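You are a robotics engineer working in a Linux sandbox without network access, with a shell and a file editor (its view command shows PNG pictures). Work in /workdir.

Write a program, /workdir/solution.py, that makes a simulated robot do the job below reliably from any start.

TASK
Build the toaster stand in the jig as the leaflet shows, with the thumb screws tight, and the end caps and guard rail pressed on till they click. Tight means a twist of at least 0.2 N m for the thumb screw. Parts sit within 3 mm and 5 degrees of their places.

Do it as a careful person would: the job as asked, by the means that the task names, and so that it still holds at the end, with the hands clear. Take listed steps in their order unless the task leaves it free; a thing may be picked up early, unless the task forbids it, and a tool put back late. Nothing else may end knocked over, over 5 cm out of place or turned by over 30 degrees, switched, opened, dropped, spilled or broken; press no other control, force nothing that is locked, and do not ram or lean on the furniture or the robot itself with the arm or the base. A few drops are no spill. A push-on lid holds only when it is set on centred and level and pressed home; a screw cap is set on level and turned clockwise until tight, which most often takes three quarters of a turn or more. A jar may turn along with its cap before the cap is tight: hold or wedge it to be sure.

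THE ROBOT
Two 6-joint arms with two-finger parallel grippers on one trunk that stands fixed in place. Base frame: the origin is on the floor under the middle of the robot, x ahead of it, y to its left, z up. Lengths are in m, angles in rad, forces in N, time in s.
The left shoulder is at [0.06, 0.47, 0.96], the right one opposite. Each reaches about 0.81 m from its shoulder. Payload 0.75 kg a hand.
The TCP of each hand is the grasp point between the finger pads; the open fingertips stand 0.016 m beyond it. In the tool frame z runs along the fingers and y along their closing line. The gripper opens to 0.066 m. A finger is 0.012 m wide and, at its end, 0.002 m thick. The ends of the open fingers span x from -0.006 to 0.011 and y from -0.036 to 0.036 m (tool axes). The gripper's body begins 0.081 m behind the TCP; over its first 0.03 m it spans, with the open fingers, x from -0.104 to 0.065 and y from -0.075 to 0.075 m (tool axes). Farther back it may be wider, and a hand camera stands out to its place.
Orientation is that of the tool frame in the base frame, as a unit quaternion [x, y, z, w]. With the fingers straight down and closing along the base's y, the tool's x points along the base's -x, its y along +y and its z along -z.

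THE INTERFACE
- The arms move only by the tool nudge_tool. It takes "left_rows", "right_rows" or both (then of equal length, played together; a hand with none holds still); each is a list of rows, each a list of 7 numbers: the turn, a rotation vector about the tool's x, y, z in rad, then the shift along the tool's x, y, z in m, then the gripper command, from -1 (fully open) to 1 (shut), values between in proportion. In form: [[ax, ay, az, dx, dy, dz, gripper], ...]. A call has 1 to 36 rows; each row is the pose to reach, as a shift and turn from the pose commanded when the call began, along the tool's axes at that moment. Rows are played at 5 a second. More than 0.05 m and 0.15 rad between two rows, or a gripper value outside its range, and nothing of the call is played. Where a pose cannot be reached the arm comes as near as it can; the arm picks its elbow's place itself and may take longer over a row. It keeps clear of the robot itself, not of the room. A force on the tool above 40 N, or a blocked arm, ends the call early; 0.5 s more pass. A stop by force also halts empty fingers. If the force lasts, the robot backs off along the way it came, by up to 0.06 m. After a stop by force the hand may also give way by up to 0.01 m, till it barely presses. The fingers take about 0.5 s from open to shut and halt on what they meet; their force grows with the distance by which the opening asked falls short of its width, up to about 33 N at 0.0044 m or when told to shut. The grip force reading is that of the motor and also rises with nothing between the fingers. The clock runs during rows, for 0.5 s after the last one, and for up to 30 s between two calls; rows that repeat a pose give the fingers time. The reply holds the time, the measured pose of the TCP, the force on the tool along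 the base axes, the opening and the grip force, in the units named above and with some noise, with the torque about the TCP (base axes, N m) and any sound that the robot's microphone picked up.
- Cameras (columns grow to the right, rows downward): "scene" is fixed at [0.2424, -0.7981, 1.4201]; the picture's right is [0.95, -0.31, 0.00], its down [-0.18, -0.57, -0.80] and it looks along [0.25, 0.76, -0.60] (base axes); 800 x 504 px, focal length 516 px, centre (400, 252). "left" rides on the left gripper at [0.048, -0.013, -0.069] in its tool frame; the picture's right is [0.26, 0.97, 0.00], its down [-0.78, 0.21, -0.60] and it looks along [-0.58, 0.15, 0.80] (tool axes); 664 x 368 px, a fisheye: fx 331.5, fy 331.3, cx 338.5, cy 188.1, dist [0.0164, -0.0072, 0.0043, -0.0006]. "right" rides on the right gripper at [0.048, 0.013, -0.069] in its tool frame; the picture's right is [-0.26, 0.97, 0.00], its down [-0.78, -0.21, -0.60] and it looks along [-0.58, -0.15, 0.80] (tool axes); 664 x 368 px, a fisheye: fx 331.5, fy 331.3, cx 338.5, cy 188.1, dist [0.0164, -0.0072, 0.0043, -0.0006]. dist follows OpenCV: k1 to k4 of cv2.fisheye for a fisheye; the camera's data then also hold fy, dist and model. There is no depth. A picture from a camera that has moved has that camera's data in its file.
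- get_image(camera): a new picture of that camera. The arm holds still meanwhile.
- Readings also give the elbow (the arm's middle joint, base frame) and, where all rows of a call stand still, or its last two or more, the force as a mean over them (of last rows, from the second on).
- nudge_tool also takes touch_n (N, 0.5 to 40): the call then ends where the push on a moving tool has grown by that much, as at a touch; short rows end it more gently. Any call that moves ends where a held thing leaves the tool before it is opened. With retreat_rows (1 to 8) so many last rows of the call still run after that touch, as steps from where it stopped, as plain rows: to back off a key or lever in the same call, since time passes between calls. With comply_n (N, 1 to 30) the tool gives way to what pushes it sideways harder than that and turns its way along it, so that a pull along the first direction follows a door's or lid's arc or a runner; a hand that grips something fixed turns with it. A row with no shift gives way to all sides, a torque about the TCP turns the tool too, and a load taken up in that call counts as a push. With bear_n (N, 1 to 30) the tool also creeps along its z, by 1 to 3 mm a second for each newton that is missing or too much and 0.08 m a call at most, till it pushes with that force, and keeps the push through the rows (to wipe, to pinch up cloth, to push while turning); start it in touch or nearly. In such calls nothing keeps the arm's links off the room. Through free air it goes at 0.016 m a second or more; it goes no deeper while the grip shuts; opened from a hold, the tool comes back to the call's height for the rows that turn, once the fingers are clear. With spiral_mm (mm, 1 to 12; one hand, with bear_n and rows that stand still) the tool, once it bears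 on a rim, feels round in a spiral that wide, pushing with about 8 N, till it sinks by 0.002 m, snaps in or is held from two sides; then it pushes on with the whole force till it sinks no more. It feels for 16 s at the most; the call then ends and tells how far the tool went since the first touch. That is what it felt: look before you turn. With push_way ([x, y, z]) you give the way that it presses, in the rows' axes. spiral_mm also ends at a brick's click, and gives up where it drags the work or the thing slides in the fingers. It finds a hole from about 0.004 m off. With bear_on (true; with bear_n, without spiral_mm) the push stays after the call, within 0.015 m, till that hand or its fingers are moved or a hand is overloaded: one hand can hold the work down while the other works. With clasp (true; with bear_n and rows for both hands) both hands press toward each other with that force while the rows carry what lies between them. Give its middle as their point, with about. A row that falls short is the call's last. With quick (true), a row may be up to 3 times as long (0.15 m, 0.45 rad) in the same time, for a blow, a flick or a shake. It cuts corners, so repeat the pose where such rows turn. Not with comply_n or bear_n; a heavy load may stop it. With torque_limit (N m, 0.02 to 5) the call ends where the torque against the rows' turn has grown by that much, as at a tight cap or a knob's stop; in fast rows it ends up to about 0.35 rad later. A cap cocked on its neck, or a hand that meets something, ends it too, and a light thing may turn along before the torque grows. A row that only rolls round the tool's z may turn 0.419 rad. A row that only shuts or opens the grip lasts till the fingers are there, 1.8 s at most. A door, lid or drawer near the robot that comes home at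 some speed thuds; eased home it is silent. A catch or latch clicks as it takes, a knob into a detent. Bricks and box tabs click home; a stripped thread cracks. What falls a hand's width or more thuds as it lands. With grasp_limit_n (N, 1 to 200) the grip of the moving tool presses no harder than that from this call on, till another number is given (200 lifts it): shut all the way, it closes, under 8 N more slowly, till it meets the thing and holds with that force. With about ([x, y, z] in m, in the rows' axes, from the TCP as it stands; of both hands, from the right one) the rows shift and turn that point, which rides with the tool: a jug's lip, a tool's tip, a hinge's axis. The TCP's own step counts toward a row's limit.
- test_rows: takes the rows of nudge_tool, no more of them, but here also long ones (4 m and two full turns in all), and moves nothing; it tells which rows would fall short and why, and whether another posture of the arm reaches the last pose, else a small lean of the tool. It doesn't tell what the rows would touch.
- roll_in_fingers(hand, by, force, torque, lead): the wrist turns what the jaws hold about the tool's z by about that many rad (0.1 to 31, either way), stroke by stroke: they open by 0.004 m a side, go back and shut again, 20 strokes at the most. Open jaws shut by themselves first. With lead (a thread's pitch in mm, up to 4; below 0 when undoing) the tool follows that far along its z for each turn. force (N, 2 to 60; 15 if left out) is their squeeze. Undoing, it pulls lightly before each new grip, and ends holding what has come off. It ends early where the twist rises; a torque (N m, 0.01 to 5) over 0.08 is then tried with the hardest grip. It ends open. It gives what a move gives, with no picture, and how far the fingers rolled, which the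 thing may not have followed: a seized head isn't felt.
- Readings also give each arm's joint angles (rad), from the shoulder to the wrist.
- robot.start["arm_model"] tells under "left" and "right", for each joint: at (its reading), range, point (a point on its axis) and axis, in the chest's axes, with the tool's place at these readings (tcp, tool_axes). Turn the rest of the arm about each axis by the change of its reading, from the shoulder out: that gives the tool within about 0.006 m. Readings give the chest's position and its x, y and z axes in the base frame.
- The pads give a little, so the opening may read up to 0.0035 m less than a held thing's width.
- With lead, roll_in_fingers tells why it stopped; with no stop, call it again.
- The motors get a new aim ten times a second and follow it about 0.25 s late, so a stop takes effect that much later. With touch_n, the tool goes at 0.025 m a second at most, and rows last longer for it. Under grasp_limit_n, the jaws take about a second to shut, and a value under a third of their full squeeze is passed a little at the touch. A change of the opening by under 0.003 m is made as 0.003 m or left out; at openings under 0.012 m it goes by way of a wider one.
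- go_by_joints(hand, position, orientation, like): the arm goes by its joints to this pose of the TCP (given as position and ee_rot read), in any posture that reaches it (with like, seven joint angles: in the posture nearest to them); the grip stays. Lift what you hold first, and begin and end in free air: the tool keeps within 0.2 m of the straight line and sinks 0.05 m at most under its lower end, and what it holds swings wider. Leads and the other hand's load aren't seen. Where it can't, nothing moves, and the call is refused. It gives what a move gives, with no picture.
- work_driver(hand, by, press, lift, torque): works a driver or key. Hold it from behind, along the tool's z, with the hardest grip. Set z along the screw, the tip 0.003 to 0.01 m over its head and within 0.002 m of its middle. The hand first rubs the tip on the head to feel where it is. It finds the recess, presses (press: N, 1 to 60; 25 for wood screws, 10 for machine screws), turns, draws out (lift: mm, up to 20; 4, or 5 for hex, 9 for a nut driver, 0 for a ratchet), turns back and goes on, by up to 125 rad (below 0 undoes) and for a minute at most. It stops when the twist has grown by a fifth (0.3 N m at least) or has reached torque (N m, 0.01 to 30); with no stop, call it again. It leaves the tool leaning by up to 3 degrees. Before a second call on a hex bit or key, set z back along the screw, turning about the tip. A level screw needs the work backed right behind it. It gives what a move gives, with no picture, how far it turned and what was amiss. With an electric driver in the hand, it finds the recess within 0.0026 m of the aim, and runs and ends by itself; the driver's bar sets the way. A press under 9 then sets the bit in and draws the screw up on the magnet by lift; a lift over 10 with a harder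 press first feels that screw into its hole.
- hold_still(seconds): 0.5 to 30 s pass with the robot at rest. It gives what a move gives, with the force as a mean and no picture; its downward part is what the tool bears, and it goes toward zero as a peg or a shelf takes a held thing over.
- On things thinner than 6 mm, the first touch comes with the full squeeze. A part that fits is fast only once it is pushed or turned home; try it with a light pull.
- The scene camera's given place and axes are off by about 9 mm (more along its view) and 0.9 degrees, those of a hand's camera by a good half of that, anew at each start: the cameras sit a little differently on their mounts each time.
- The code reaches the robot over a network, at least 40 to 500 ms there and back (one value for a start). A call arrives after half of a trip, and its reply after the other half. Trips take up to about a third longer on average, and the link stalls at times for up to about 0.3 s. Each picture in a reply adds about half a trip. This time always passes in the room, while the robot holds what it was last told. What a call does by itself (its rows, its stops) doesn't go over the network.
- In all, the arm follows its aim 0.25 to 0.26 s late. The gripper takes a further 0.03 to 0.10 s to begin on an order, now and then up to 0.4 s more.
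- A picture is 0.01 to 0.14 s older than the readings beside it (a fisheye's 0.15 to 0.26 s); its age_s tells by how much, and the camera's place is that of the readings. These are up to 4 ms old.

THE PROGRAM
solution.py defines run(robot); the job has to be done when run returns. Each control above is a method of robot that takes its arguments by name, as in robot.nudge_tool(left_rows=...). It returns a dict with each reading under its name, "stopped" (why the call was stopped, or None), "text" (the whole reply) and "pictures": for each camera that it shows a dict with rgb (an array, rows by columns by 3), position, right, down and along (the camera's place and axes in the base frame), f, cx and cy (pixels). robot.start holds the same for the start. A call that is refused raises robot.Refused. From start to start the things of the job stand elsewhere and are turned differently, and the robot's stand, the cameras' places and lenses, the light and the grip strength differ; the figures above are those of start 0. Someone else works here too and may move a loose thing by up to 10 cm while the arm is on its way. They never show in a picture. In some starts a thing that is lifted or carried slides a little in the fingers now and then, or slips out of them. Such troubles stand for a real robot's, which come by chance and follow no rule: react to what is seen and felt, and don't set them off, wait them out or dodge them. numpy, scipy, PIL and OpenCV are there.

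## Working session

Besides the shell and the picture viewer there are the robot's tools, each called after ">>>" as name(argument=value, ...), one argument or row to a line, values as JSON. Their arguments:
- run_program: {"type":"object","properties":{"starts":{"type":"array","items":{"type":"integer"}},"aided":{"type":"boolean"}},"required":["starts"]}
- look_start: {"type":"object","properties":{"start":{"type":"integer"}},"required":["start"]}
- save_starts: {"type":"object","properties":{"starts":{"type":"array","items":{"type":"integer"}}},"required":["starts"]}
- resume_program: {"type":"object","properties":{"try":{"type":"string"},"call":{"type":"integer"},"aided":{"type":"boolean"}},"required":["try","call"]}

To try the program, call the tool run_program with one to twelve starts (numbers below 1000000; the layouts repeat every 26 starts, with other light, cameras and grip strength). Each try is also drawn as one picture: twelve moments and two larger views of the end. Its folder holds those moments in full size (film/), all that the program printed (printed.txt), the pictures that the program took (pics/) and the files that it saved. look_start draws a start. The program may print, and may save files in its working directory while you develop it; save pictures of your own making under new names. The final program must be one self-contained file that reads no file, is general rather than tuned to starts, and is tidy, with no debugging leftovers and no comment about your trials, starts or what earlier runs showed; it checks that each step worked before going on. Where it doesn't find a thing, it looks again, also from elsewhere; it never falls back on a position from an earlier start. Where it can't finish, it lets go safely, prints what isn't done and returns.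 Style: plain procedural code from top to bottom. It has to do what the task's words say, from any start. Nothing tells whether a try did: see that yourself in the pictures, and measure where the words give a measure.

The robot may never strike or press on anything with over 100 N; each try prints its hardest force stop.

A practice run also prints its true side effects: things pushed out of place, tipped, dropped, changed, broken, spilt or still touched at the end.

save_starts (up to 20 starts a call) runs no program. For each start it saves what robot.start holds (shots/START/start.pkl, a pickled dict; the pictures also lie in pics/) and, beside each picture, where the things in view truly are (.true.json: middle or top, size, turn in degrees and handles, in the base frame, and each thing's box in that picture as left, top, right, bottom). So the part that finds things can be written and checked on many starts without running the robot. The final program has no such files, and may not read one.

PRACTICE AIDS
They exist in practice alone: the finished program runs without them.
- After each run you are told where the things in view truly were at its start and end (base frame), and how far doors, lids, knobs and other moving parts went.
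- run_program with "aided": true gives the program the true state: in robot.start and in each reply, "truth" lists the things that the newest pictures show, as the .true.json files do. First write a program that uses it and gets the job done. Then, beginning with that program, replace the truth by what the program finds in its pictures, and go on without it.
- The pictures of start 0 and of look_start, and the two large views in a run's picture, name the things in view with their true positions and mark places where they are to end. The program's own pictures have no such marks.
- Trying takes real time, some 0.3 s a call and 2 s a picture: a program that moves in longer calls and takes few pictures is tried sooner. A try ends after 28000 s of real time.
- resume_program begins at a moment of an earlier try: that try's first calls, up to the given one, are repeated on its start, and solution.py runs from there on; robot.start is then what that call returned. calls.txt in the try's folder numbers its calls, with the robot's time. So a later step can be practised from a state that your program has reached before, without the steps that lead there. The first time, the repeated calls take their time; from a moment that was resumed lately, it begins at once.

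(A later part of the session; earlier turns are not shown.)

```bash
cd /workdir && cat src/i_find.py src/g_move.py
```

```text
# ---------------------------------------------------------------- finding things

CUES = {"frame": ("dark",), "shelf": ("dark",), "brace": ("dark",), "rail": ("steel",), "cap": ("teal",),
        "screw": ("brass", "steel"), "hook": ("white", "steel"), "frame tray": ("wood",), "shelf tray": ("wood",),
        "small tray": ("wood",)}
COUNTS = {"frame": 2, "shelf": 1, "brace": 3, "rail": 1, "frame tray": 1, "shelf tray": 1, "small tray": 1, "cap": 4,
          "screw": 4, "hook": 5}
RESTS = {"hook": [np.eye(3), turn(np.pi * X), turn(83 * DEG * X), turn(-83 * DEG * X)],
         "screw": [np.eye(3), turn(np.pi * X), turn(69 * DEG * X)]}
RAISED = {"frame": 0.012, "shelf": 0.025, "brace": 0.03, "rail": 0.012, "cap": 0.04, "screw": 0.04, "hook": 0.04}
TRAY_PLACES = {"cap": ("small tray", 0, [(0, -32 - 42 * k, 8.5) for k in range(4)]),
               "screw": ("small tray", 0, [(0, 153 - 46.3 * k, 22.8) for k in range(4)]),
               "hook": ("small tray", 0, [(71.2, k * POCKET_PITCH, 58.6) for k in range(-2, 3)]),
               "frame": ("frame tray", 0, [(0, -9, 8.4), (0, -74, 8.4)]),
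               "brace": ("frame tray", 0, [(0, 54 + 44 * k, 24) for k in range(3)]),
               "shelf": ("shelf tray", 90, [(0, 6.5, 20.4)]),
               "rail": ("shelf tray", 0, [(0, 143, 8.5)])}


def depths_of(view):
    """For every fourth pixel, how far the camera sees before a known thing is in the way; 0 on the arms."""
    height, width = view.rgb.shape[:2]
    grid = np.stack(np.meshgrid(np.arange(1.5, width, 4), np.arange(1.5, height, 4)), -1)
    eye, known, depths = view.pose[:3, 3], gather(obstacles([arm.held for arm in world.arms.values()], False)), []
    for pixels in np.array_split(grid.reshape(-1, 2), 12):
        rays, far = rays_of(view, pixels), np.full(len(pixels), 2.0)
        clear = in_picture(view, pixels, 0) & (crossings(eye, rays, far, view.hulls, 1.5 * MM) == 2)
        depths.append(clear * crossings(eye, rays, far, known, 0))
    return cv2.erode(np.concatenate(depths).reshape(grid.shape[:2]).astype(np.float32), np.ones((2, 2)))


def strange_edges(view):
    """How near each pixel is to an edge that no known thing accounts for."""
    edges, pieces = thin_edges(view).max(0).astype(np.float32) / 100, thing_hulls()
    for thing in world.things:
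        line = outline(view, thing.form, place(thing), pieces, spacing=1)
        for pixel, normal in zip(line.pixels[::2], line.normal[::2]):
            along = 3 * np.array([-normal[1], normal[0]])
            cv2.line(edges, np.round(pixel - along).astype(int), np.round(pixel + along).astype(int), 0, 5)
    return blurred(cv2.dilate(edges, np.ones((3, 3))), 1.2)


def field_of(views, tones, low, high, pitch):
    """In a box of cells, how surely each holds something of a tone: all views that have it in sight should agree."""
    axes = [np.arange(a, b + pitch, pitch, dtype=np.float32) for a, b in zip(low, high)]
    layer = np.stack(np.meshgrid(axes[0], axes[1], np.float32(0), indexing="ij"), -1)[:, :, 0]
    count = np.zeros((len(axes[2]), *layer.shape[:2]), np.float32)
    doubt = np.zeros((len(tones), *count.shape), np.float32)
    for view in views:
        refresh(view)
        depths = depths_of(view)
        images = [strange_edges(view) if tone == "steel" else tone_maps(view, 0)[TONES.index(tone)] * np.float32(0.01)
                  for tone in tones]
        eye, R = view.pose[:3, 3].astype(np.float32), view.pose[:3, :3].astype(np.float32)
        for k, z in enumerate(axes[2]):
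            local = (layer - eye) @ R + z * R[2]
            pixels, distance = project(view, local), np.sqrt(np.einsum("ijk,ijk->ij", local, local))
            seen = distance < cv2.remap(depths, (pixels - 1.5) / 4, None, cv2.INTER_NEAREST) + MM
            weight = (seen & (local[..., 2] > 0.03)) * np.minimum(1, 120 * pitch / distance)
            count[k] += weight
            for total, image in zip(doubt, images):
                total[k] += weight * (1 - cv2.remap(image, pixels, None, cv2.INTER_LINEAR))
    take_reading(world.reading)
    values = np.exp(-2.5 * (doubt + 0.3) / (count + 0.3))
    values[:, :, [0, -1]] = values[:, :, :, [0, -1]] = values[:, -1] = 0
    return Record(low=np.array(low, np.float32), pitch=pitch, values=dict(zip(tones, values)))


def cells_of(field, points):
    depth, length, width = next(iter(field.values.values())).shape
    x, y, z = (np.clip((points[..., k] - field.low[k]) / field.pitch + 0.5, 0, size - 1).astype(np.int32)
               for k, size in enumerate((length, width, depth)))
    return (z * length + x) * width + y


def probes_of(kind, tone):
    """Points just inside the pieces of a tone, and points just outside the shape."""
    form = FORMS[kind]
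    own = (form.tone == TONES.index(tone)) & ((form.left[:, 2] + form.right[:, 2] > -0.5) | (kind in SMALL))
    points, outward = form.points[own], unit(form.left + form.right)[own]
    if tone == "wood":
        outward = unit(outward * (1, 1, 0))
    inner = points - outward * {"steel": 1, "dark": 6, "wood": 8}.get(tone, 4) * MM
    outer = points + outward * (7 if kind in SMALL else 12) * MM
    outer = outer[gap_to(np.pad(outer, ((0, 0), (0, 1))), form, np.eye(4)) > 5 * MM]
    return scattered(inner, 40 // len(CUES[kind])), scattered(outer, 40 // len(CUES[kind]))


def proposals(kind, field):
    """Poses at which a field suggests the thing at rest near the field's floor, the best first."""
    probes = {tone: probes_of(kind, tone) for tone in CUES[kind]}
    anchors = probes[CUES[kind][0]][0]
    heat = field.values[CUES[kind][0]]
    around = cv2.blur(heat.reshape(-1, heat.shape[2]), (int(0.05 / field.pitch),) * 2).reshape(heat.shape)
    heat = (np.maximum(heat - 0.8 * around, 0) ** 2).astype(float).ravel() + 1e-12
    seeds = 60000
    z, x, y = np.unravel_index(RANDOM.choice(len(heat), seeds, p=heat / heat.sum()), around.shape)
    rests = np.array(RESTS.get(kind, [np.eye(3)]))
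    R = spin(RANDOM.uniform(-np.pi, np.pi, seeds), 2) @ rests[RANDOM.integers(len(rests), size=seeds)]
    if kind in ("hook", "screw"):
        R[::2] = Rotation.random(seeds // 2, rng=RANDOM).as_matrix()
    p = field.low + field.pitch * np.column_stack([x, y, z])
    p -= np.einsum("nij,nj->ni", R, anchors[RANDOM.integers(len(anchors), size=seeds)])
    middle, corners = FORMS[kind].points.mean(0), scattered(FORMS[kind].corners, 24)
    size = np.linalg.norm(FORMS[kind].points - middle, axis=1).max()
    tilt = {"hook": 0.7, "screw": 0.7, "cap": 0.2, "brace": 0.25}.get(kind, 0.0)
    for scale in np.append(np.geomspace(3, 0.4, 12) * field.pitch, 0):
        lowest = (R[:, 2] @ corners.T).min(1) + p[:, 2]
        p[:, 2] += np.clip(lowest, TABLE, max(field.low[2] - 2 * MM, TABLE) + RAISED.get(kind, 0)) - lowest
        score = np.zeros(len(p))
        for part in np.array_split(np.arange(len(p)), len(p) // 5000 + 1):
            turns, shifts = np.swapaxes(R[part], 1, 2).astype(np.float32), p[part, None].astype(np.float32)
            for tone, (inner, outer) in probes.items():
                values = field.values[tone].ravel()
                inner, outer = inner @ turns + shifts, outer @ turns + shifts
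                score[part] += values[cells_of(field, inner)].mean(1) - values[cells_of(field, outer)].mean(1)
        centres, order = p + R @ middle, np.argsort(-score)[:20000]
        cells = np.column_stack([centres / 0.02, R[:, :, 0] * 1.2 * (kind != "screw"), R[:, :, 2] * 1.2])
        best = order[np.sort(np.unique(np.round(cells[order]), axis=0, return_index=True)[1])][:200]
        R, p, centres, score = R[best], p[best], centres[best], score[best]
        if scale:
            noise = RANDOM.normal(size=(16 * len(best), 6)) * scale * RANDOM.uniform(0.2, 1, (16 * len(best), 1))
            noise[:len(best)] = 0
            R = Rotation.from_rotvec(noise[:, :3] * (tilt, tilt, 1) / size).as_matrix() @ np.tile(R, (16, 1, 1))
            p = np.tile(centres, (16, 1)) + noise[:, 3:] * (1, 1, 0.6) - R @ middle
    return [(pose(*both), value / len(probes)) for both, value in zip(zip(p, R), score)]


def apart_from(A, B):
    """How far two poses of a small thing are apart, whatever its turn about its own axis."""
    return norm(A[:3, 3] - B[:3, 3]) + 0.015 * norm(A[:3, 2] - B[:3, 2])


def best_views(kind, views, T, count):
    """The views that show most of a thing at this pose."""
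    pieces = joined(gather([(FORMS[kind], T)]), thing_hulls())
    shown = [len(outline(view, FORMS[kind], T, pieces, view.hulls, 8).index) for view in views]
    return [views[k] for k in np.argsort(shown)[::-1][:count] if shown[k] > 3]


def try_pose(kind, views, T, slacks=(4.0, 1.0)):
    """Lay a thing on the edges of the pictures near a pose; gives the pose, how well it fits and its merit."""
    form, blockers = FORMS[kind], thing_hulls()
    size = np.ptp(form.corners, axis=0).max() / 2
    for slack in slacks:
        angle = slack * MM / size / DEG * (1.5 if kind in SMALL else 1)
        level = 1 if kind in SMALL or kind == "brace" else 0.1
        M = step_at(middle_of(form, T), T[:3, 3])
        spread = size_of((angle * level, angle * level, angle), (slack, slack, 0.1 if "tray" in kind else slack))
        step, _, fit, count = lay_on(views, form, T, M @ spread @ M.T, blockers)
        T = moved(T, step)
    usual = kind == "cap" and T[2, 2] > 0.95 or any(apart_from(T, seat) < 3 * MM for seat in usual_places(kind))
    return Record(pose=T, fit=fit, count=count, merit=(fit - 0.5 + 0.12 * usual) * count)


def overlap(kind, T):
    """The share of a thing's outline that would lie inside other things."""
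    balls = placed_balls(T, FORMS[kind].balls)
    gaps = [gap_to(balls, thing.form, place(thing)) - (4 if thing.kind == kind else -2) * MM for thing in world.things]
    return float((np.min([*gaps, balls[:, 2] - TABLE + 3 * MM], 0) < 0).mean())


def tray_places(kind):
    """The places that a tray has for parts of a kind, in the tray's axes."""
    _, yaw, places = TRAY_PLACES[kind]
    return [pose(np.multiply(at, MM), turn(yaw * DEG * Z)) for at in places]


def usual_places(kind):
    """Where parts of a kind would be if they were in their tray, and where a tray would be under its large parts."""
    if kind in TRAY_PLACES:
        return [place(tray) @ at for tray in things_of(TRAY_PLACES[kind][0]) for at in tray_places(kind)]
    under = [place(part) @ inverse(at) for part in things_of(kind.split()[0]) for at in tray_places(part.kind)]
    return [pose((*T[:2, 3], TABLE), turn(yaw_of(T) * Z)) for T in under]


def variants(kind, T):
    """Poses in which a thing looks much as in this one."""
    if kind in ("frame", "shelf"):
        return [T @ pose(R=turn(np.pi * Z))]
    if "tray" in kind:
        return [turned(T, np.pi * Z, middle_of(FORMS[kind], T))]
    if kind == "cap":
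        quarters = [X, -X, Y, -Y, 2 * X]
        return [turned(T, T[:3, :3] @ axis * np.pi / 2, middle_of(FORMS[kind], T)) for axis in quarters]
    return []


def rough_score(kind, views, T, blockers):
    """How well a pose, or one within some millimetres of it, lies on the pictures' edges."""
    pieces, score = joined(gather([(FORMS[kind], T)]), blockers), 0
    shifts = 2.5 * MM * np.array(list(itertools.product((0, -1, 1), repeat=3)))
    for view in views:
        line = outline(view, FORMS[kind], T, pieces, view.hulls, 5)
        score += map_score(view, line, line.pixels + np.tensordot(shifts, line.slope, (1, 2)), 2) - 0.15 * len(line.index)
    return np.max(score)


def best_pose(kind, views, poses, count, likely=()):
    """Of several poses of a thing at one place, the one that fits the pictures best; the likely ones are all tried."""
    views, blockers = best_views(kind, views, poses[0], 4), thing_hulls()
    if kind == "brace":
        T = try_pose(kind, views, poses[0]).pose
        poses, count = [*poses, *(T @ pose(x * X) for x in np.arange(-0.12, 0.121, 0.008))], 2
    poses = sorted(poses, key=lambda T: -rough_score(kind, views, T, blockers) + 200 * overlap(kind, T))
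    tried = [try_pose(kind, views, T) for T in poses[:count]] + [try_pose(kind, views, T, (1.2,)) for T in likely]
    best = max(tried, key=lambda each: each.merit * (overlap(kind, each.pose) < 0.15))
    return max([best] + [try_pose(kind, views, T, (2, 1)) for T in variants(kind, best.pose)], key=lambda each: each.merit)


def blank(field, form, T):
    """Take a thing out of a field."""
    hot = np.flatnonzero(np.maximum.reduce(list(field.values.values())) > 0.15)
    z, x, y = np.unravel_index(hot, next(iter(field.values.values())).shape)
    balls = np.column_stack([field.low + field.pitch * np.column_stack([x, y, z]), 0 * x])
    for part in np.array_split(np.arange(len(hot)), len(hot) // 20000 + 1):
        inside = hot[part][gap_to(balls[part], form, T) < max(2 * field.pitch, 4 * MM)]
        for values in field.values.values():
            values.ravel()[inside] = 0.1


def judged(kind, found, field):
    """A find is good if it lies on the edges, has its colour, rests on something and is not inside anything."""
    tone, corners = CUES[kind][0], placed_balls(found.pose, np.pad(FORMS[kind].corners, ((0, 0), (0, 1))))
    found.hue = field.values[tone].ravel()[cells_of(field, carry(found.pose, probes_of(kind, tone)[0]))].mean()
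    afloat = kind in SMALL and room_gap(corners, obstacles(walls=False)) > 4 * MM
    found.good = (found.fit > 0.62 + 0.1 * afloat and found.count > (100 if kind in SMALL else 200)
                  and found.hue > 0.25 * (kind in SMALL) and overlap(kind, found.pose) < 0.15)
    if found.good:
        blank(field, FORMS[kind], found.pose)
    return found


def next_find(kind, views, field):
    """The thing that the field suggests most, laid on the pictures' edges; None if it suggests nothing."""
    suggested = [(T, score) for T, score in proposals(kind, field)[:80] if score > 0.08 and overlap(kind, T) < 0.3]
    if not suggested:
        return None
    head = FORMS[kind].middles[0] if kind in SMALL else FORMS[kind].points.mean(0)
    poses, likely = ([T for T in some if norm(carry(T, head) - carry(suggested[0][0], head)) < 0.016]
                     for some in ([T for T, _ in suggested], usual_places(kind) + [lost.pose for lost in world.lost if lost.kind == kind]))
    found = best_pose(kind, views, poses[:40 if kind in SMALL else 6], {"hook": 4, "screw": 3}.get(kind, 1), likely)
    if not judged(kind, found, field).good:
        blank(field, FORMS[kind], suggested[0][0])
    return found


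def missing(kinds):
    return [kind for kind in kinds if len(things_of(kind)) < COUNTS[kind]]


def take_in(kind, views, field):
    """Add the missing things of a kind to what is known, as far as they are found."""
    usual = [best_pose(kind, views, [T], 1) for T in usual_places(kind) if kind not in SMALL and missing([kind])]
    usual, doubtful = sorted(usual, key=lambda found: found.merit), 0
    while missing([kind]) and doubtful < 5:
        found = judged(kind, usual.pop(), field) if usual else next_find(kind, views, field)
        if found is None:
            break
        if DEBUG: DEBUG(kind, found, found.good)  #D
        if not found.good:
            doubtful += not usual
            if kind in SMALL and found.fit > 0.45 and found.hue > 0.45:
                world.lost.insert(0, Record(kind=kind, pose=found.pose))
            continue
        level = 3 if kind in SMALL else 1 if kind == "brace" else 0.3
        thing = add_thing(kind, found.pose, size_of((level, level, 3 if kind in SMALL else 1), 2))
        for view in best_views(kind, views, found.pose, 4):
            measure(view, thing, thing.form, place(thing), thing_hulls(thing))
        take_reading(world.reading)


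def note_bearers():
    """Parts that stand in a tray go along with it."""
    for thing, tray in itertools.product(world.things, world.things):
        if thing.parent is None and thing.kind in TRAY_PLACES and "tray" in tray.kind:
            corners = carry(inverse(tray.pose) @ thing.pose, thing.form.corners)
            if corners[:, 2].min() > 5 * MM and (abs(corners.mean(0) - middle_of(tray.form, np.eye(4))) < np.ptp(tray.form.corners, axis=0) / 2)[:2].all():
                attach(thing, tray)


def search_in(kinds, views, low, high, pitch):
    if missing(kinds):
        field = field_of(views, sorted({tone for kind in missing(kinds) for tone in CUES[kind]}), low, high, pitch)
        for kind in kinds:
            take_in(kind, views, field)
        note_bearers()
DEBUG = None  #D


# ---------------------------------------------------------------- moving
# A joint sags under weight and trails its aim by a band of friction; the aims allow for both.

SAG = np.array([0, 2.4, 2.5, 12, 4, 0]) * 1e-3
SOFTNESS = np.array([10, 5, 6, 30, 15, 30]) * 1e-3
BAND, BAND_PER_WEIGHT = np.array([2, 4.5, 6, 2.5, 3, 2.8]) * 1e-3, np.array([0, 1.2, 0, 0, 0, 0]) * 1e-3


class Trouble(Exception):
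    """A step has not gone as planned."""


def grip_for(opening):
    return float(np.clip(1 - opening / 0.033, -1, 1))


def torques_from(links, force, point):
    return (np.cross(point[..., None, :] - links.points, force[..., None, :]) * links.axes).sum(-1)


def sag_and_band(arm, q):
    links = chain(arm, q, arm.shoulder)
    own = weight_torques(links, 0.0)
    load = 0 * own
    if arm.held:
        middle = (links.tool @ arm.held.pose @ np.append(arm.held.form.centre, 1))[..., :3]
        load = torques_from(links, -9.81 * load_of(arm) * Z, middle)
    return SAG * own + SOFTNESS * load, BAND + BAND_PER_WEIGHT * np.abs(own + load)


def aims_for(arm, path):
    sags, bands = sag_and_band(arm, np.vstack([arm.q, path]))
    lead, before, aims = np.clip(arm.aim + sags[0] - arm.q, -bands[0], bands[0]), arm.q, []
    for q, sag, band in zip(path, sags[1:], bands[1:]):
        lead, before = np.clip(lead + 25 * (q - before), -band, band), q
        aims.append(q - sag + lead)
    return np.array(aims)


def paced(arm, corners, speed=1.0, wary=False):
    """Joint angles row by row along straight pieces, starting and ending gently; if wary, slower near things."""
    fine = np.vstack([corners[0]] + [joint_line(a, b, 0.002) for a, b in zip(corners, corners[1:])])
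    if wary:
        speed = speed * np.clip(np.repeat(arm_gap(arm, fine[1::8]), 8)[:len(fine) - 1] / FAR, 0.3, 1)
    tools = chain(arm, fine, arm.shoulder).tool
    shifts = np.linalg.norm(np.diff(tools[:, :3, 3], axis=0), axis=1)
    turns = np.linalg.norm(rotvec_of(tools[1:, :3, :3] @ np.swapaxes(tools[:-1, :3, :3], 1, 2)), axis=1)
    effort = np.maximum.reduce([shifts / 0.04, turns / 0.11, np.abs(np.diff(fine, axis=0)).max(1) / 0.18]) / speed
    effort = np.concatenate([[0], np.cumsum(effort + 1e-9)])
    pace = np.ones(int(effort[-1]) + 2)
    pace[[0, -1]] = 0.5
    at = np.cumsum(pace) / pace.sum() * effort[-1]
    return np.column_stack([np.interp(at, effort, joint) for joint in fine.T])


def rows_to(arm, aims, quick):
    """Rows for the first aims that fit into one call, and the aims that are left; long steps are halved."""
    aims, most = np.vstack([arm.aim, aims]), 2.5 if quick else 1
    for _ in range(6):
        tools = chain(arm, aims, arm.shoulder).tool
        steps = inverse(tools[:-1]) @ tools[1:]
        long = np.linalg.norm(steps[:, :3, 3], axis=1) > 0.048 * most
        long |= np.linalg.norm(rotvec_of(steps[:, :3, :3]), axis=1) > 0.135 * most
        if not long.any():
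            break
        at = np.nonzero(long)[0]
        aims = np.insert(aims, at + 1, (aims[at] + aims[at + 1]) / 2, 0)
    local = inverse(tools[0]) @ tools[1:37]
    rows = np.column_stack([rotvec_of(local[:, :3, :3]), local[:, :3, 3], np.full(len(local), arm.grip)])
    rows = rows[np.cumsum(np.linalg.norm(rows[:, :3], axis=1) > 2.2) == 0]
    return rows, aims[1:len(rows) + 1], aims[len(rows) + 1:]


def play(arm, aims, free=True, **options):
    """Send the aims. After a move through free air, where the joints came to rest shows what the aim truly is."""
    for _ in range(20):
        rows, sent, aims = rows_to(arm, aims, options.get("quick"))
        expected = arm.q
        for aim, sag, band in zip(sent, *sag_and_band(arm, sent)):
            expected = np.clip(expected, aim + sag - band, aim + sag + band)
        try:
            reply = world.robot.nudge_tool(**{arm.name + "_rows": rows.tolist()}, **options)
        except world.robot.Refused as refusal:
            raise Trouble(f"a move was refused: {refusal}") from None
        take_reading(reply)
        world.clicks += any(line.startswith("heard") and ("snap" in line or "click" in line) for line in reply["text"].splitlines())
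        arm.aim = arm.q.copy() if reply["stopped"] else sent[-1]
        if reply["stopped"]:
            break
        if not len(aims):
            arm.aim = arm.aim + 0.6 * free * (arm.q - expected)
            break
    for each in world.arms.values():
        if each.held and (each.opening < 0.3 * each.width - MM or each is arm and "left the tool" in str(reply["stopped"])):
            forget(each.held)
            each.held = None
            raise Trouble("it has slipped out of the fingers")
    return reply


def follow(arm, path, **options):
    aims = aims_for(arm, np.array(path))
    return play(arm, np.vstack([aims, aims[-1]]), **options)


def straight(A, B, pitch=0.004):
    """Poses on the straight way from one to another."""
    step = step_between(A, B)
    count = int(max(norm(step[3:]), 0.15 * norm(step[:3])) / pitch) + 1
    return np.array([moved(A, step * (k + 1) / count) for k in range(count)])


def glide(arm, *poses, speed=0.4, start=None, **options):
    """Move the tool in straight lines through the poses; False if the move was stopped."""
    corners = [arm.pose if start is None else start, *poses]
    path = [paced(arm, readings_for(arm, [A, *straight(A, B)]), speed) for A, B in zip(corners, poses)]
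    return not follow(arm, np.vstack(path), **options)["stopped"]


def set_grip(arm, grip):
    arm.grip = grip
    play(arm, np.array([arm.aim]), free=False)


def off_target(arm, target, points, way):
    """How far some points of the tool are from where the target wants them: across a way at most, and along it."""
    miss = carry(arm.pose, points) - carry(target, points)
    along = miss @ way
    return np.linalg.norm(miss - along[:, None] * way, axis=1).max(), along.mean()


def bring(arm, target, points, way, tolerance, tries=4):
    """Come to a pose along a way, again and again until some points of the tool are near enough to their places."""
    for attempt in range(tries):
        run_up = [shifted(target, -0.004 * way)] if attempt or abs(off_target(arm, target, points, way)[1]) < 0.003 else []
        if not glide(arm, *run_up, target):
            return False
        across, along = off_target(arm, target, points, way)
        trace("bring", across / MM, along / MM)  #D
        if across < tolerance * (1 + 0.2 * attempt) and abs(along) < 2 * MM:
            break
    return True


def travel(arm, q, tries=((0.025, 400),)):
    """Go to these joint angles clear of everything; each try names the room wanted and the patience in planning."""
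    for wanted, patience in tries:
        corners = route(arm, q, wanted, patience)
        if corners is not None:
            return not follow(arm, paced(arm, [arm.q, *corners], 1 - load_of(arm), wary=True))["stopped"]
    trace("no route")  #D
    return False
```

```bash
cd /workdir && cat src/e_world.py src/f_plan.py; cat L.sh tr.py t31.py t52.py
```

```text
# ---------------------------------------------------------------- what is known of the room
# One Kalman filter holds the errors of the arms, the mounts of the cameras and the poses of the things.

world = Record(robot=None, reading=None, arms={}, cameras={}, bodies=[], things=[], walls=[], seats=[],
               spread=np.zeros((0, 0)), clicks=0, lost=[], boldness=0)
MASSES = {"frame": 0.3, "brace": 0.1, "shelf": 0.5, "rail": 0.05}


def size_of(turn_deg, shift_mm):
    """Spread of a pose from its turns about and shifts along the base's axes."""
    return np.diag(np.concatenate([np.broadcast_to(turn_deg, 3) * DEG, np.broadcast_to(shift_mm, 3) * MM]) ** 2)


def enrol(body, spread):
    n = len(world.spread)
    body.slot = slice(n, n + len(spread))
    world.spread = np.pad(world.spread, (0, len(spread)))
    world.spread[body.slot, body.slot] = spread
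    world.bodies.append(body)
    return body


def add_thing(kind, T, spread):
    thing = Record(kind=kind, form=FORMS[kind], pose=T, parent=None, mass=MASSES.get(kind, 0.02), done=False, lodged=False,
                   raked=0, moves=0, name=f"{kind} {len(world.bodies)}")
    world.things.append(thing)
    return enrol(thing, spread)


def forget(thing):
    """The thing is not where it was thought to be."""
    attach(thing, None)
    world.things = [other for other in world.things if other is not thing]
    world.lost.append(thing)


def things_of(kind):
    return [thing for thing in world.things if thing.kind == kind]


def place(body):
    """A body's pose in the base frame."""
    if body.kind == "hand":
        return body.pose
    return body.pose if body.parent is None else place(body.parent) @ body.pose


def rates_of(body):
    """How a body's pose in the base frame changes with the filter's state."""
    J = np.zeros((6, len(world.spread)))
    if body.kind == "hand":
        links = true_links(body)
        joints = joint_rates(links)
        J[:, body.slot] = np.hstack([joints, joints * weight_torques(links, load_of(body)), np.eye(6)[:, 3:], np.eye(6)])
    elif body.parent is None:
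        J[:, body.slot] = np.eye(6)
    else:
        parent = place(body.parent)
        J = step_at(parent[:3, 3], place(body)[:3, 3]) @ rates_of(body.parent)
        J[:, body.slot] = both(parent[:3, :3])
    return J


def rates_between(body, other):
    """How a body's pose changes with the state as seen from another body, in the base's axes."""
    return rates_of(body) - step_at(place(other)[:3, 3], place(body)[:3, 3]) @ rates_of(other)


def attach(thing, parent):
    """From now on the thing moves with this body, or with none."""
    T = place(thing)
    frame = np.eye(4) if parent is None else place(parent)
    change = np.eye(len(world.spread))
    change[thing.slot] = both(frame[:3, :3].T) @ (rates_of(thing) if parent is None else rates_between(thing, parent))
    world.spread = change @ world.spread @ change.T
    thing.pose, thing.parent = inverse(frame) @ T, parent


def loosen(thing, spread, about=None):
    """The thing may have moved by this much, about its origin or another point."""
    M = np.eye(6) if about is None else step_at(about, place(thing)[:3, 3])
    if thing.parent is not None:
        M = both(place(thing.parent)[:3, :3].T) @ M
    world.spread[thing.slot, thing.slot] += M @ spread @ M.T


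def unsettle(thing, turn_deg, shift_mm):
    """A thing at rest may have been pushed about a little."""
    tilt = 0.02 if thing.kind == "jig" or "tray" in thing.kind else 0.15
    loosen(thing, size_of((tilt * turn_deg, tilt * turn_deg, turn_deg), (shift_mm, shift_mm, tilt * shift_mm)),
           middle_of(thing.form, place(thing)))


def root_of(body):
    """The hand that holds a thing, or the thing on the table that bears it."""
    return body if body.kind == "hand" or body.parent is None else root_of(body.parent)


def in_hand(thing):
    return root_of(thing) if root_of(thing).kind == "hand" else None


def set_place(thing, T, spread, parent=None):
    """Forget what was known of the thing's pose and start from this one."""
    thing.pose, thing.parent = T if parent is None else inverse(place(parent)) @ T, parent
    world.spread[thing.slot, :] = world.spread[:, thing.slot] = 0
    loosen(thing, spread)


def correct(change):
    for body in world.bodies:
        if body.kind == "hand":
            body.errors = body.errors + change[body.slot]
            body.pose = true_links(body).tool
        else:
            body.pose = moved(body.pose, change[body.slot])


def learn(rates, miss, noise):
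    """Take in that rates times the state's error is found to be the miss."""
    shared = world.spread @ rates.T
    gain = shared @ np.linalg.inv(rates @ shared + noise)
    world.spread = world.spread - gain @ shared.T
    correct(gain @ miss)


def set_joints(arm, q):
    fade = np.exp(-norm((q - arm.q) * (1, 1, 0.7, 0.4, 0.4, 0.2)) / 0.6)
    drift = slice(arm.slot.start + DRIFT.start, arm.slot.stop)
    world.spread[drift, :] *= fade
    world.spread[:, drift] *= fade
    world.spread[drift, drift] += np.diag((1 - fade ** 2) * DRIFT_SIZE ** 2)
    arm.errors = np.append(arm.errors[:DRIFT.start], arm.errors[DRIFT] * fade)
    arm.q = q
    arm.pose = true_links(arm).tool


def take_reading(reading):
    world.reading = reading
    for arm in world.arms.values():
        set_joints(arm, read_joints(arm, reading))
        arm.opening = reading[arm.name + "_opening"]


def set_up(robot):
    start = robot.start
    world.robot, world.bodies, world.things, world.spread = robot, [], [], np.zeros((0, 0))
    for name, sign in zip(HANDS, SIDES):
        shoulder = np.round(np.add(start["chest position"], start["arm_model"][name]["point"][1]), 3)
        arm = Record(kind="hand", name=name, sign=sign, shoulder=shoulder, errors=np.zeros(len(ERROR_SIZE)), held=None,
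                     grip=-1.0)
        arm.q = arm.aim = read_joints(arm, start)
        world.arms[name] = enrol(arm, np.diag(ERROR_SIZE ** 2))
    take_reading(start)
    for name in (*HANDS, "scene"):
        T, arm = make_view(name, start["pictures"][name]).pose, world.arms.get(name)
        camera = Record(kind="camera", parent=arm, pose=T if arm is None else inverse(arm.pose) @ T)
        world.cameras[name] = enrol(camera, size_of(0.45, 4.5) if arm else size_of(0.8, 10))


def other_arm(arm):
    return world.arms[HANDS[arm.name == "left"]]


def finger_place(arm, side):
    return arm.pose @ pose((0, side * 0.4875 * arm.opening, 0))


def hulls_of(arm):
    links = true_links(arm)
    return [(FINGER_HULLS[side], finger_place(arm, side)) for side in SIDES] + [
        (FORMS["hand"], arm.pose), (FORMS["link"], pose(links.elbow, links.fore)),
        (FORMS["link"], pose(links.shoulder, axes_from(links.elbow - links.shoulder, links.upper[:, 1])))]


def arm_hulls():
    return gather([placed for arm in world.arms.values() for placed in hulls_of(arm)])


def thing_hulls(skip=None):
    return gather([(thing.form, place(thing)) for thing in world.things if thing is not skip])


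# ---------------------------------------------------------------- fitting shapes to pictures

def lay_on(views, form, T, spread, blockers):
    """Lay a shape on the edges of pictures, from a pose with a known spread.

    Gives the step from that pose, what the edges tell of it, how well they fit (0 to 1) and the points' count.
    """
    def outlines(step, spacing):
        pieces = blockers and joined(gather([(form, moved(T, step))]), blockers)
        lines = [outline(view, form, moved(T, step), pieces, view.hulls, spacing) for view in views]
        return [(view, line) for view, line in zip(views, lines) if len(line.index) > 5]

    step = np.zeros(6)
    seen = outlines(step, 4)
    if not seen:
        return step, np.zeros((6, 6)), 0.0, 0
    rates = np.vstack([line.rate for _, line in seen])
    doubt = np.sqrt(((rates @ spread) * rates).sum(1).mean())
    if doubt > 2.5:
        sparse = outlines(step, 4 * max(1, len(rates) / 150))
        step = search([(view, line, np.eye(6)) for view, line in sparse], spread, 3000 if doubt > 8 else 1200)
        seen = outlines(step, 4)
        if not seen:
            return step, np.zeros((6, 6)), 0.0, 0
        rates = np.vstack([line.rate for _, line in seen])
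    for view, line in seen:
        find_edges(view, line, 6)
    edges = Record(found=np.vstack([line.found for _, line in seen]),
                   strength=np.vstack([line.strength for _, line in seen]))
    begun = step
    for blur in (2.5, 2.5, 2, 2, 1.5, 1.5, 1, 1, 0.8, 0.8):
        aim, weight = pull_of(edges, rates @ (step - begun), min(blur, 0.8 + doubt))
        told = rates.T @ (rates * weight[:, None]) / (1 + blur ** 2)
        pull = rates.T @ (weight * (aim + rates @ begun)) / (1 + blur ** 2)
        step = spread @ np.linalg.solve(np.eye(6) + told @ spread, pull)
    rims = np.concatenate([line.rim for _, line in seen])
    return step, told, float(np.average(weight, weights=np.where(rims, 1, 0.4)) / 0.8), len(weight)


def refresh(view):
    """Place the view's camera and the arms as they were when it was taken, by what is known now."""
    for arm, (q, opening) in zip(world.arms.values(), view.arms):
        set_joints(arm, q)
        arm.opening = opening
    view.pose, view.hulls = place(world.cameras[view.camera]), arm_hulls()


def measure(view, body, form, T, blockers, least_fit=0.55):
    """Fit a shape that moves with a body to a picture, and take the result into the filter."""
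    camera = world.cameras[view.camera]
    refresh(view)
    if blockers is None:
        view.hulls = None
    rates = step_at(place(body)[:3, 3], T[:3, 3]) @ rates_between(body, camera)
    middle = carry(T, form.corners.mean(0))
    slack = 0.15 + 0.7 * norm(middle - view.pose[:3, 3])
    M = step_at(middle, T[:3, 3])
    shared = world.spread @ rates.T
    spread = rates @ shared + M @ size_of(slack * MM / np.ptp(form.corners, axis=0).max() / DEG, slack) @ M.T
    step, told, fit, count = lay_on([view], form, T, spread, blockers)
    if fit >= least_fit and count >= 12:
        world.spread = world.spread - shared @ told @ np.linalg.solve(np.eye(6) + spread @ told, shared.T)
        world.spread = (world.spread + world.spread.T) / 2
        correct(shared @ np.linalg.solve(spread, step))
    return fit, count


def measure_fingers(view):
    arm = world.arms[view.camera]
    for side in SIDES * 2:
        measure(view, arm, FINGER_LINES[side], finger_place(arm, side), None)
    refresh(view)


def shows(view, thing):
    fit, count = view.fits[thing.name]
    return fit >= 0.55 and count >= 12


def belies(view, thing):
    fit, count = view.fits[thing.name]
    return fit < 0.55 and count >= 12


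def measure_things(view, things):
    """Fit the things to a picture, the surest first."""
    for thing in sorted(things, key=lambda t: np.trace(world.spread[t.slot, t.slot][3:, 3:]) - 1e-9 * len(t.form.rank)):
        view.fits[thing.name] = measure(view, thing, thing.form, place(thing), thing_hulls(thing))
    refresh(view)


def follow_up(view, root, group):
    """If a thing and what it bears fit a picture poorly, see whether they have been pushed aside."""
    def fit_of_all():
        fits, counts = np.transpose([view.fits[thing.name] for thing in group])
        return fits @ counts / counts.sum() if counts.sum() > 120 else np.nan

    before = fit_of_all()
    if before < 0.58:
        spread, fits, states = world.spread.copy(), dict(view.fits), [dict(vars(body)) for body in world.bodies]
        unsettle(root, 2, 7)
        for thing in sorted(group, key=lambda thing: -fits[thing.name][1]):
            measure_things(view, [thing])
        trace("follow up", root.name, before, fit_of_all())  #D
        if not fit_of_all() > max(before + 0.15, 0.68):
            world.spread, view.fits = spread, fits
            for body, state in zip(world.bodies, states):
                vars(body).update(state)
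            refresh(view)


def fit_near(thing, views, T, spread):
    """Lay a thing on pictures near a pose, without taking the result into the filter."""
    blockers = thing_hulls(thing)
    for scale in (1, 0.05):
        T = moved(T, lay_on(views, thing.form, T, scale * spread, blockers)[0])
    fits, counts = np.transpose([lay_on([view], thing.form, T, slack_of(thing, T, 0.4), blockers)[2:] for view in views])
    return Record(pose=T, fit=fits @ counts / max(counts.sum(), 12), count=counts.sum(), merit=(fits - 0.4) @ counts)


def slack_of(thing, T, shift_mm):
    """The spread of a pose in which a thing's ends may be off by so much."""
    M = step_at(middle_of(thing.form, T), T[:3, 3])
    return M @ size_of(2 * shift_mm * MM / (thing.form.high - thing.form.low).max() / DEG, shift_mm) @ M.T


def picture_of(camera, reply=None):
    view = make_view(camera, (reply or world.robot.get_image(camera=camera))["pictures"][camera])
    view.arms = [(arm.q, arm.opening) for arm in world.arms.values()]
    refresh(view)
    return view


def look(camera, things=None):
    view, things = picture_of(camera), world.things if things is None else things
    measure_things(view, things)
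    for root in things:
        if root.parent is None and root.kind not in SMALL:
            follow_up(view, root, [thing for thing in things if root_of(thing) is root])
    return view


# ---------------------------------------------------------------- keeping clear

FAR, HEAVY = 0.04, 0.15
HOLDING_TORQUES = np.array([0.5, 0.2, 0.4])


def finger_balls():
    """Balls (x, y, z, radius) that fill the finger on the side of +y, with its tip at y = 0."""
    balls, z = [], 15.0
    while z > -78:
        back, front, inner, outer = (np.interp(-z, (-16, 37, 50, 81), values) for values in (
            (-1.5, -18.6, -23, -25), (9.4, 19.8, 29.5, 24), (0, 5.3, 6, 6), (2.1, 24, 28, 34)))
        r = (outer - inner) / 2
        balls += [(x, inner + r, z, r) for x in np.linspace(back + r, front - r, 4 if z > 5 else 3)]
        z -= max(3, 1.3 * r)
    return np.array(balls) * MM


def body_balls(sign):
    balls = [(x, y, -96, 16) for x in (-15, 15) for y in np.linspace(-60, 60, 7)]
    balls += [(x, y, z, 17) for x in (-89, -68) for y in (-8, 8) for z in (-101, -120)]
    balls += [(-45, 0, -120, 24), (0, 0, -135, 38), (0, 0, -170, 38), (0, 0, -205, 42)]
    balls += [(54, 14 * sign, -77, 17), (40, 14 * sign, -95, 14)]
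    return np.array(balls, float) * MM


FINGER_BALLS = finger_balls()


def hand_balls(arm, opening):
    finger = FINGER_BALLS + (0, opening / 2, 0, 0)
    return np.vstack([finger, finger * (1, -1, 1, 1), body_balls(arm.sign)])


def placed_balls(T, balls):
    centres = balls[:, :3] @ np.swapaxes(T[..., :3, :3], -1, -2) + T[..., None, :3, 3]
    return np.concatenate([centres, np.broadcast_to(balls[:, 3:], centres.shape[:-1] + (1,))], -1)


def link_balls(links):
    share = np.linspace(0, 0.85, 6)[:, None]
    fore = links.elbow[..., None, :] + share * (links.wrist - links.elbow)[..., None, :]
    return np.concatenate([fore, np.full(fore.shape[:-1] + (1,), 0.042)], -1)


def gaps_to(balls, placed):
    """Distance of each ball from the nearest of some placed shapes, up to FAR."""
    centres, radii = np.ascontiguousarray(balls[:, :3].T, np.float32), balls[:, 3].astype(np.float32)
    gaps = np.full(len(balls), FAR, np.float32)
    if not len(balls):
        return gaps
    low, high = centres.min(1) - radii.max() - FAR, centres.max(1) + radii.max() + FAR
    for form, T in placed:
        middle, half = carry(T, (form.low + form.high) / 2), (form.high - form.low) / 2
        if (np.abs(middle - (low + high) / 2) > (high - low) / 2 + np.abs(T[:3, :3]) @ half).any():
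            continue
        local = T[:3, :3].T.astype(np.float32) @ (centres - T[:3, 3:].astype(np.float32))
        x, y, z = (np.abs(local[k] - float(form.low[k] + half[k])) - float(half[k]) for k in range(3))
        near = np.nonzero(np.maximum(np.maximum(x, y), z) < radii + gaps)[0]
        if len(near):
            rounding = form.boxes[:, 6:]
            x, y, z = (np.abs(local[k, near] - form.boxes[:, k, None]) - form.boxes[:, 3 + k, None] for k in range(3))
            flat = box_gap(x + rounding, y + rounding) - rounding
            gaps[near] = np.minimum(gaps[near], box_gap(flat, z).min(0) - radii[near])
    return gaps


def box_gap(a, b):
    """Distance from a corner, given the distances beyond its two sides."""
    return np.sqrt(np.maximum(a, 0) ** 2 + np.maximum(b, 0) ** 2) + np.minimum(np.maximum(a, b), 0)


def gap_to(balls, form, T):
    return gaps_to(balls, [(form, T)])


def room_gap(balls, placed):
    """For each set of balls, its least distance from the table and some placed shapes."""
    flat = balls.reshape(-1, 4)
    return np.minimum(flat[:, 2] - flat[:, 3] - TABLE, gaps_to(flat, placed)).reshape(balls.shape[:-1]).min(-1)


def ball_gap(balls, others):
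    """For each set of balls, its least distance from some other balls."""
    flat = balls.reshape(-1, 4)
    gaps = np.full(len(flat), FAR)
    low, high = (others[:, :3] - others[:, 3:]).min(0) - FAR, (others[:, :3] + others[:, 3:]).max(0) + FAR
    near = ((flat[:, :3] + flat[:, 3:] > low) & (flat[:, :3] - flat[:, 3:] < high)).all(1)
    if near.any():
        gaps[near] = (cdist(flat[near, :3], others[:, :3]) - others[:, 3]).min(1) - flat[near, 3]
    return np.minimum(gaps.reshape(balls.shape[:-1]).min(-1), FAR)


def obstacles(skip=(), walls=True):
    placed = [(thing.form, place(thing)) for thing in world.things if not any(thing is other for other in skip)]
    return placed + world.walls + [(FORMS["stand"], np.eye(4))] if walls else placed


def arm_balls(arm, links, opening):
    return np.concatenate([placed_balls(links.tool, hand_balls(arm, opening)), link_balls(links)], -2)


def gap_between(arm, q):
    """For one or many sets of joint angles, how near the arm comes to the other one."""
    other = other_arm(arm)
    return ball_gap(arm_balls(arm, true_links(arm, q), 0.05), arm_balls(other, true_links(other), 0.05))


def arm_gap(arm, q, opening=None):
    """For one or many sets of joint angles, how near the arm and its load come to anything."""
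    links, other = true_links(arm, q), other_arm(arm)
    balls = arm_balls(arm, links, arm.opening if opening is None else opening)
    if arm.held:
        balls = np.concatenate([balls, placed_balls(links.tool @ arm.held.pose, arm.held.form.balls)], -2)
    gap = room_gap(balls, obstacles([arm.held]))
    others = arm_balls(other, true_links(other), other.opening) + (0, 0, 0, 0.008)
    gap = np.minimum(gap, ball_gap(balls, np.vstack([others[:2 * len(FINGER_BALLS):5], others[2 * len(FINGER_BALLS):]])))
    return np.minimum(gap, links.tool[..., 0, 3] - 0.18)


def weight_cost(thing, poses, grips):
    """How near the thing's weight comes to twisting it out of each grip."""
    lever = (inverse(grips) @ np.append(thing.form.centre, 1))[..., :3]
    torques = 9.81 * thing.mass * np.cross(lever, (poses @ grips)[..., 2, :3])
    return ((torques / HOLDING_TORQUES) ** 2).sum(-1)


def least_bend(mass):
    """With the elbow straighter than this, friction and a load together read as a force that stops the arm."""
    return 4.4 * mass - 0.6


def joint_span(a, b):
    return np.linalg.norm((a - b) * (0.6, 0.5, 0.35, 0.15, 0.2, 0.13), axis=-1)


def joint_line(a, b, pitch):
    return a + np.linspace(0, 1, int(joint_span(a, b) / pitch) + 2)[1:, None] * (b - a)


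def waypoints(arm, goal, count):
    """Joint angles strewn round both ends of a way and between them, the later ones farther; a heavy load leans little."""
    share = np.clip(RANDOM.uniform(-0.7, 1.7, (count, 1)), 0, 1)
    load = pose(carry(arm.held.pose, arm.held.form.centre)) if arm.held else np.eye(4)
    poses = true_links(arm, arm.q + share * (goal - arm.q)).tool @ load
    size = np.linspace(0.5, 1, count)[:, None] * np.maximum(RANDOM.uniform(-0.3, 1, (count, 5)), 0)
    poses[:, :3, 3] += 0.15 * size[:, :1] * RANDOM.normal(size=(count, 3)) * (1, 1, 0.5) + size[:, 1:3] @ [-0.3 * X, 0.4 * Z]
    turns = RANDOM.normal(size=(count, 3)) * (size[:, 3:] @ [(0.6, 0.6, 0), 1.3 * Z])
    if load_of(arm) > HEAVY:
        ends = true_links(arm, np.array([arm.q, goal])).tool[:, 2, :3]
        turns[:, :2] = 0.3 * turns[:, :2] + np.cross(np.einsum("nij,nj->ni", poses[:, :3, :3], unit((1 - share) * ends[0] + share * ends[1])), Z)[:, :2]
    for part in ((1, 1, 0), Z):
        poses[:, :3, :3] = Rotation.from_rotvec(turns * part).as_matrix() @ poses[:, :3, :3]
    return np.clip(readings_for(arm, poses @ inverse(load)), LOW + 0.1, HIGH - 0.1)


def shortened(corners, is_clear):
    """A way with its corners cut where there is room."""
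    for attempt in range(30):
        if attempt % 10 == 0:
            for k in reversed(range(1, len(corners) - 1)):
                if is_clear(corners[k - 1], corners[k + 1]):
                    del corners[k]
        elif attempt < 20 and len(corners) > 2:
            i, k = np.sort(RANDOM.choice(len(corners) - 1, 2, replace=False))
            a, b = (corners[n] + RANDOM.random() * (corners[n + 1] - corners[n]) for n in (i, k))
            if is_clear(a, b):
                corners[i + 1:k + 1] = [a, b]
    return corners


def burdens(arm, q):
    """How much a load twists in the grip and how much it strains the arm."""
    twist = weight_cost(arm.held, chain(arm, q, arm.shoulder).tool @ arm.held.pose, inverse(arm.held.pose))
    by_pocket = arm.held.kind == "shelf" and arm.width < 16 * MM
    return np.column_stack([twist / (0.07 if by_pocket else 0.3), (least_bend(arm.held.mass) - q[:, 2]) / 0.05])


def route(arm, goal, wanted, patience):
    """Joint angles that lead to the goal clear of everything and easy on a heavy load, or None."""
    start = arm.q
    ends = arm_gap(arm, np.array([start, goal]))
    bearable = 1 + np.maximum(burdens(arm, np.array([start, goal])).max(0), 0) if load_of(arm) > HEAVY else None

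    def is_free(q):
        needed = np.minimum(ends[0] + 4 * wanted * joint_span(q, start), ends[1] + 4 * wanted * joint_span(q, goal)) - 3 * MM
        free = arm_gap(arm, q) >= np.minimum(needed, wanted)
        return free if bearable is None else free & (burdens(arm, q) < bearable).all(1)

    def is_clear(a, b):
        line = joint_line(a, b, 0.012)
        return (len(line) < 8 or is_free(line[2::5]).all()) and is_free(line).all()

    def grow(tree, target):
        """Stretch a tree of ways toward a target as far as there is room; True if it gets there."""
        way = tree[np.argmin(joint_span(np.array([way[-1] for way in tree]), target))]
        line = joint_line(way[-1], target, 0.012)
        for part in np.array_split(line, len(line) // 8 + 1):
            free = np.cumprod(is_free(part)).sum()
            if free:
                tree.append(way + [part[free - 1]])
            if free < len(part):
                return False
        return True

    if is_clear(start, goal):
        return [goal]
    trees = [[[start]], [[goal]]]
    for targets in np.array_split(waypoints(arm, goal, patience), patience // 40):
        for target in targets[is_free(targets)]:
            for first, second in (trees, trees[::-1]):
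                size = len(first)
                grow(first, target)
                if len(first) > size and grow(second, first[-1][-1]):
                    return shortened(trees[0][-1] + trees[1][-1][-2::-1], is_clear)[1:]
    return None
#!/bin/bash
# L.sh RUN from to [extra grep -v pattern]
awk -v a=$2 -v b=$3 '$1>=a && $1<=b' /workdir/runs/$1/log.txt | grep -v -E "bring|find | CK |doubt|${4:-@@@}" | sed -E 's/^([0-9]+) [0-9]+\/[0-9]+/\1/; s/ cross brace//; s/ thumb screw//' | cut -c1-${W:-125}
import json,sys,pickle
def things(s):
    out={}
    for c in ('scene','left','right'):
        for t in json.load(open(f'shots/{s}/pics/000_{c}.true.json'))['things']:
            out[(t['name'],tuple(t['centre']))]=t
    return sorted(out.values(),key=lambda t:(t['name'],t['centre'][1]))
if __name__=='__main__':
  for s in map(int,sys.argv[1:]):
    d=pickle.load(open(f'shots/{s}/start.pkl','rb'))
    print('start',s,'chest',d['chest position'],d['chest axes'][0],'cam',d['pictures']['scene']['position'],d['pictures']['scene']['f'], 'sh',d['arm_model']['left']['point'][1],d['arm_model']['right']['point'][1])
    for t in things(s):
        print('  ',t['name'],t['centre'],t['yaw'],t['tilt'],t['foot_top_z'],{k:v for k,v in t.items() if k not in('name','centre','yaw','tilt','foot_top_z','box','size')})
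exec(open('/workdir/t30.py').read().rsplit("if __na"+"me__",1)[0])
NM={'frame':'side frame','shelf':'steel shelf','brace':'cross brace','rail':'guard rail','cap':'end cap','screw':'thumb screw','hook':'utensil hook'}
def some_calls(run,n):
    f=open(f'/workdir/runs/{run}/calls.pkl','rb');out=[]
    while sum(c[0]=='get_image' for c in out)<n:
        try: out.append(pickle.load(f))
        except EOFError: break
    return out
def load(run,count=17):
    calls=some_calls(run,count)
    class F: start=calls[0][2]
    set_up(F);jig,first=first_look();raw=[];world.walls=[]
    for k,kw,r in calls[1:]:
        if k!='get_image': take_reading(r);continue
        raw.append(picture_of(kw['camera'],r))
    n=[v.camera for v in raw].index('scene')+1
    return jig,raw[:n],raw[n:]
def report(run):
    G,tr=to_truth(int(run.split('start')[1]));out=[]
    for t in world.things:
        if t.kind in NM:
            c=middle_of(t.form,G@place(t));d=min([norm(c-u['centre'])*1000 for u in tr if u['name']==NM[t.kind]],default=99)
            if d>12 and sum(u['name']==NM[t.kind] for u in tr)==COUNTS[t.kind]: out.append('FALSE %s %s'%(t.kind,np.round(c*1000)))
    return ' '.join(out)
if __name__=='__main__':
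  for run in [a for a in sys.argv[1:] if a[0]!='-']:
    t=time.time();jig,wide,close=load(run);find_large(jig,wide,wide);m=missing(k for k in COUNTS if k not in SMALL);t1=time.time()-t
    for v in close: measure_things(v,world.things)
    find_small(jig,close+wide[:10])
    print(run,'%.0f %.0fs'%(t1,time.time()-t),m,[(k,len(things_of(k))) for k in missing(COUNTS)],report(run),flush=True)
    if '-p' in sys.argv:
        for v in close: refresh(v)
        sheet([overlay(v,sc=1.4) for v in close],cols=2)
exec(open('/workdir/final.py').read());exec(open('/workdir/devx.py').read())
def trace(*a): pass
resume(None,'035_start97',267)
seats=[s for s in world.seats if s.kind=='brace' and not s.thing];th=[t for t in things_of('brace') if not t.done][0]
print(place(th)[:3,3],[s.name for s in seats]);G=grips_of('brace')
for world.boldness in (0,2):
  for arm in world.arms.values():
    a=costs_of_taking(arm,th,G);b=costs_of_leaving(arm,th,G,ways_into(seats),.03)
    print(arm.name,world.boldness,np.isfinite(a.costs).sum(),np.isfinite(b.costs).sum(),np.isfinite(a.costs+b.costs).sum())
    for lab,c,P in (('take',a.costs,None),('leave',b.costs,1)):
        for k in np.argsort(c)[:3]:
            if np.isfinite(c[k]): print('  ',lab,'%.1f'%c[k],grip_text(grip_of(arm,G,k,0),place(th) if P is None else b.goals[k].pose),int(G.widths[k]*1000))
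```

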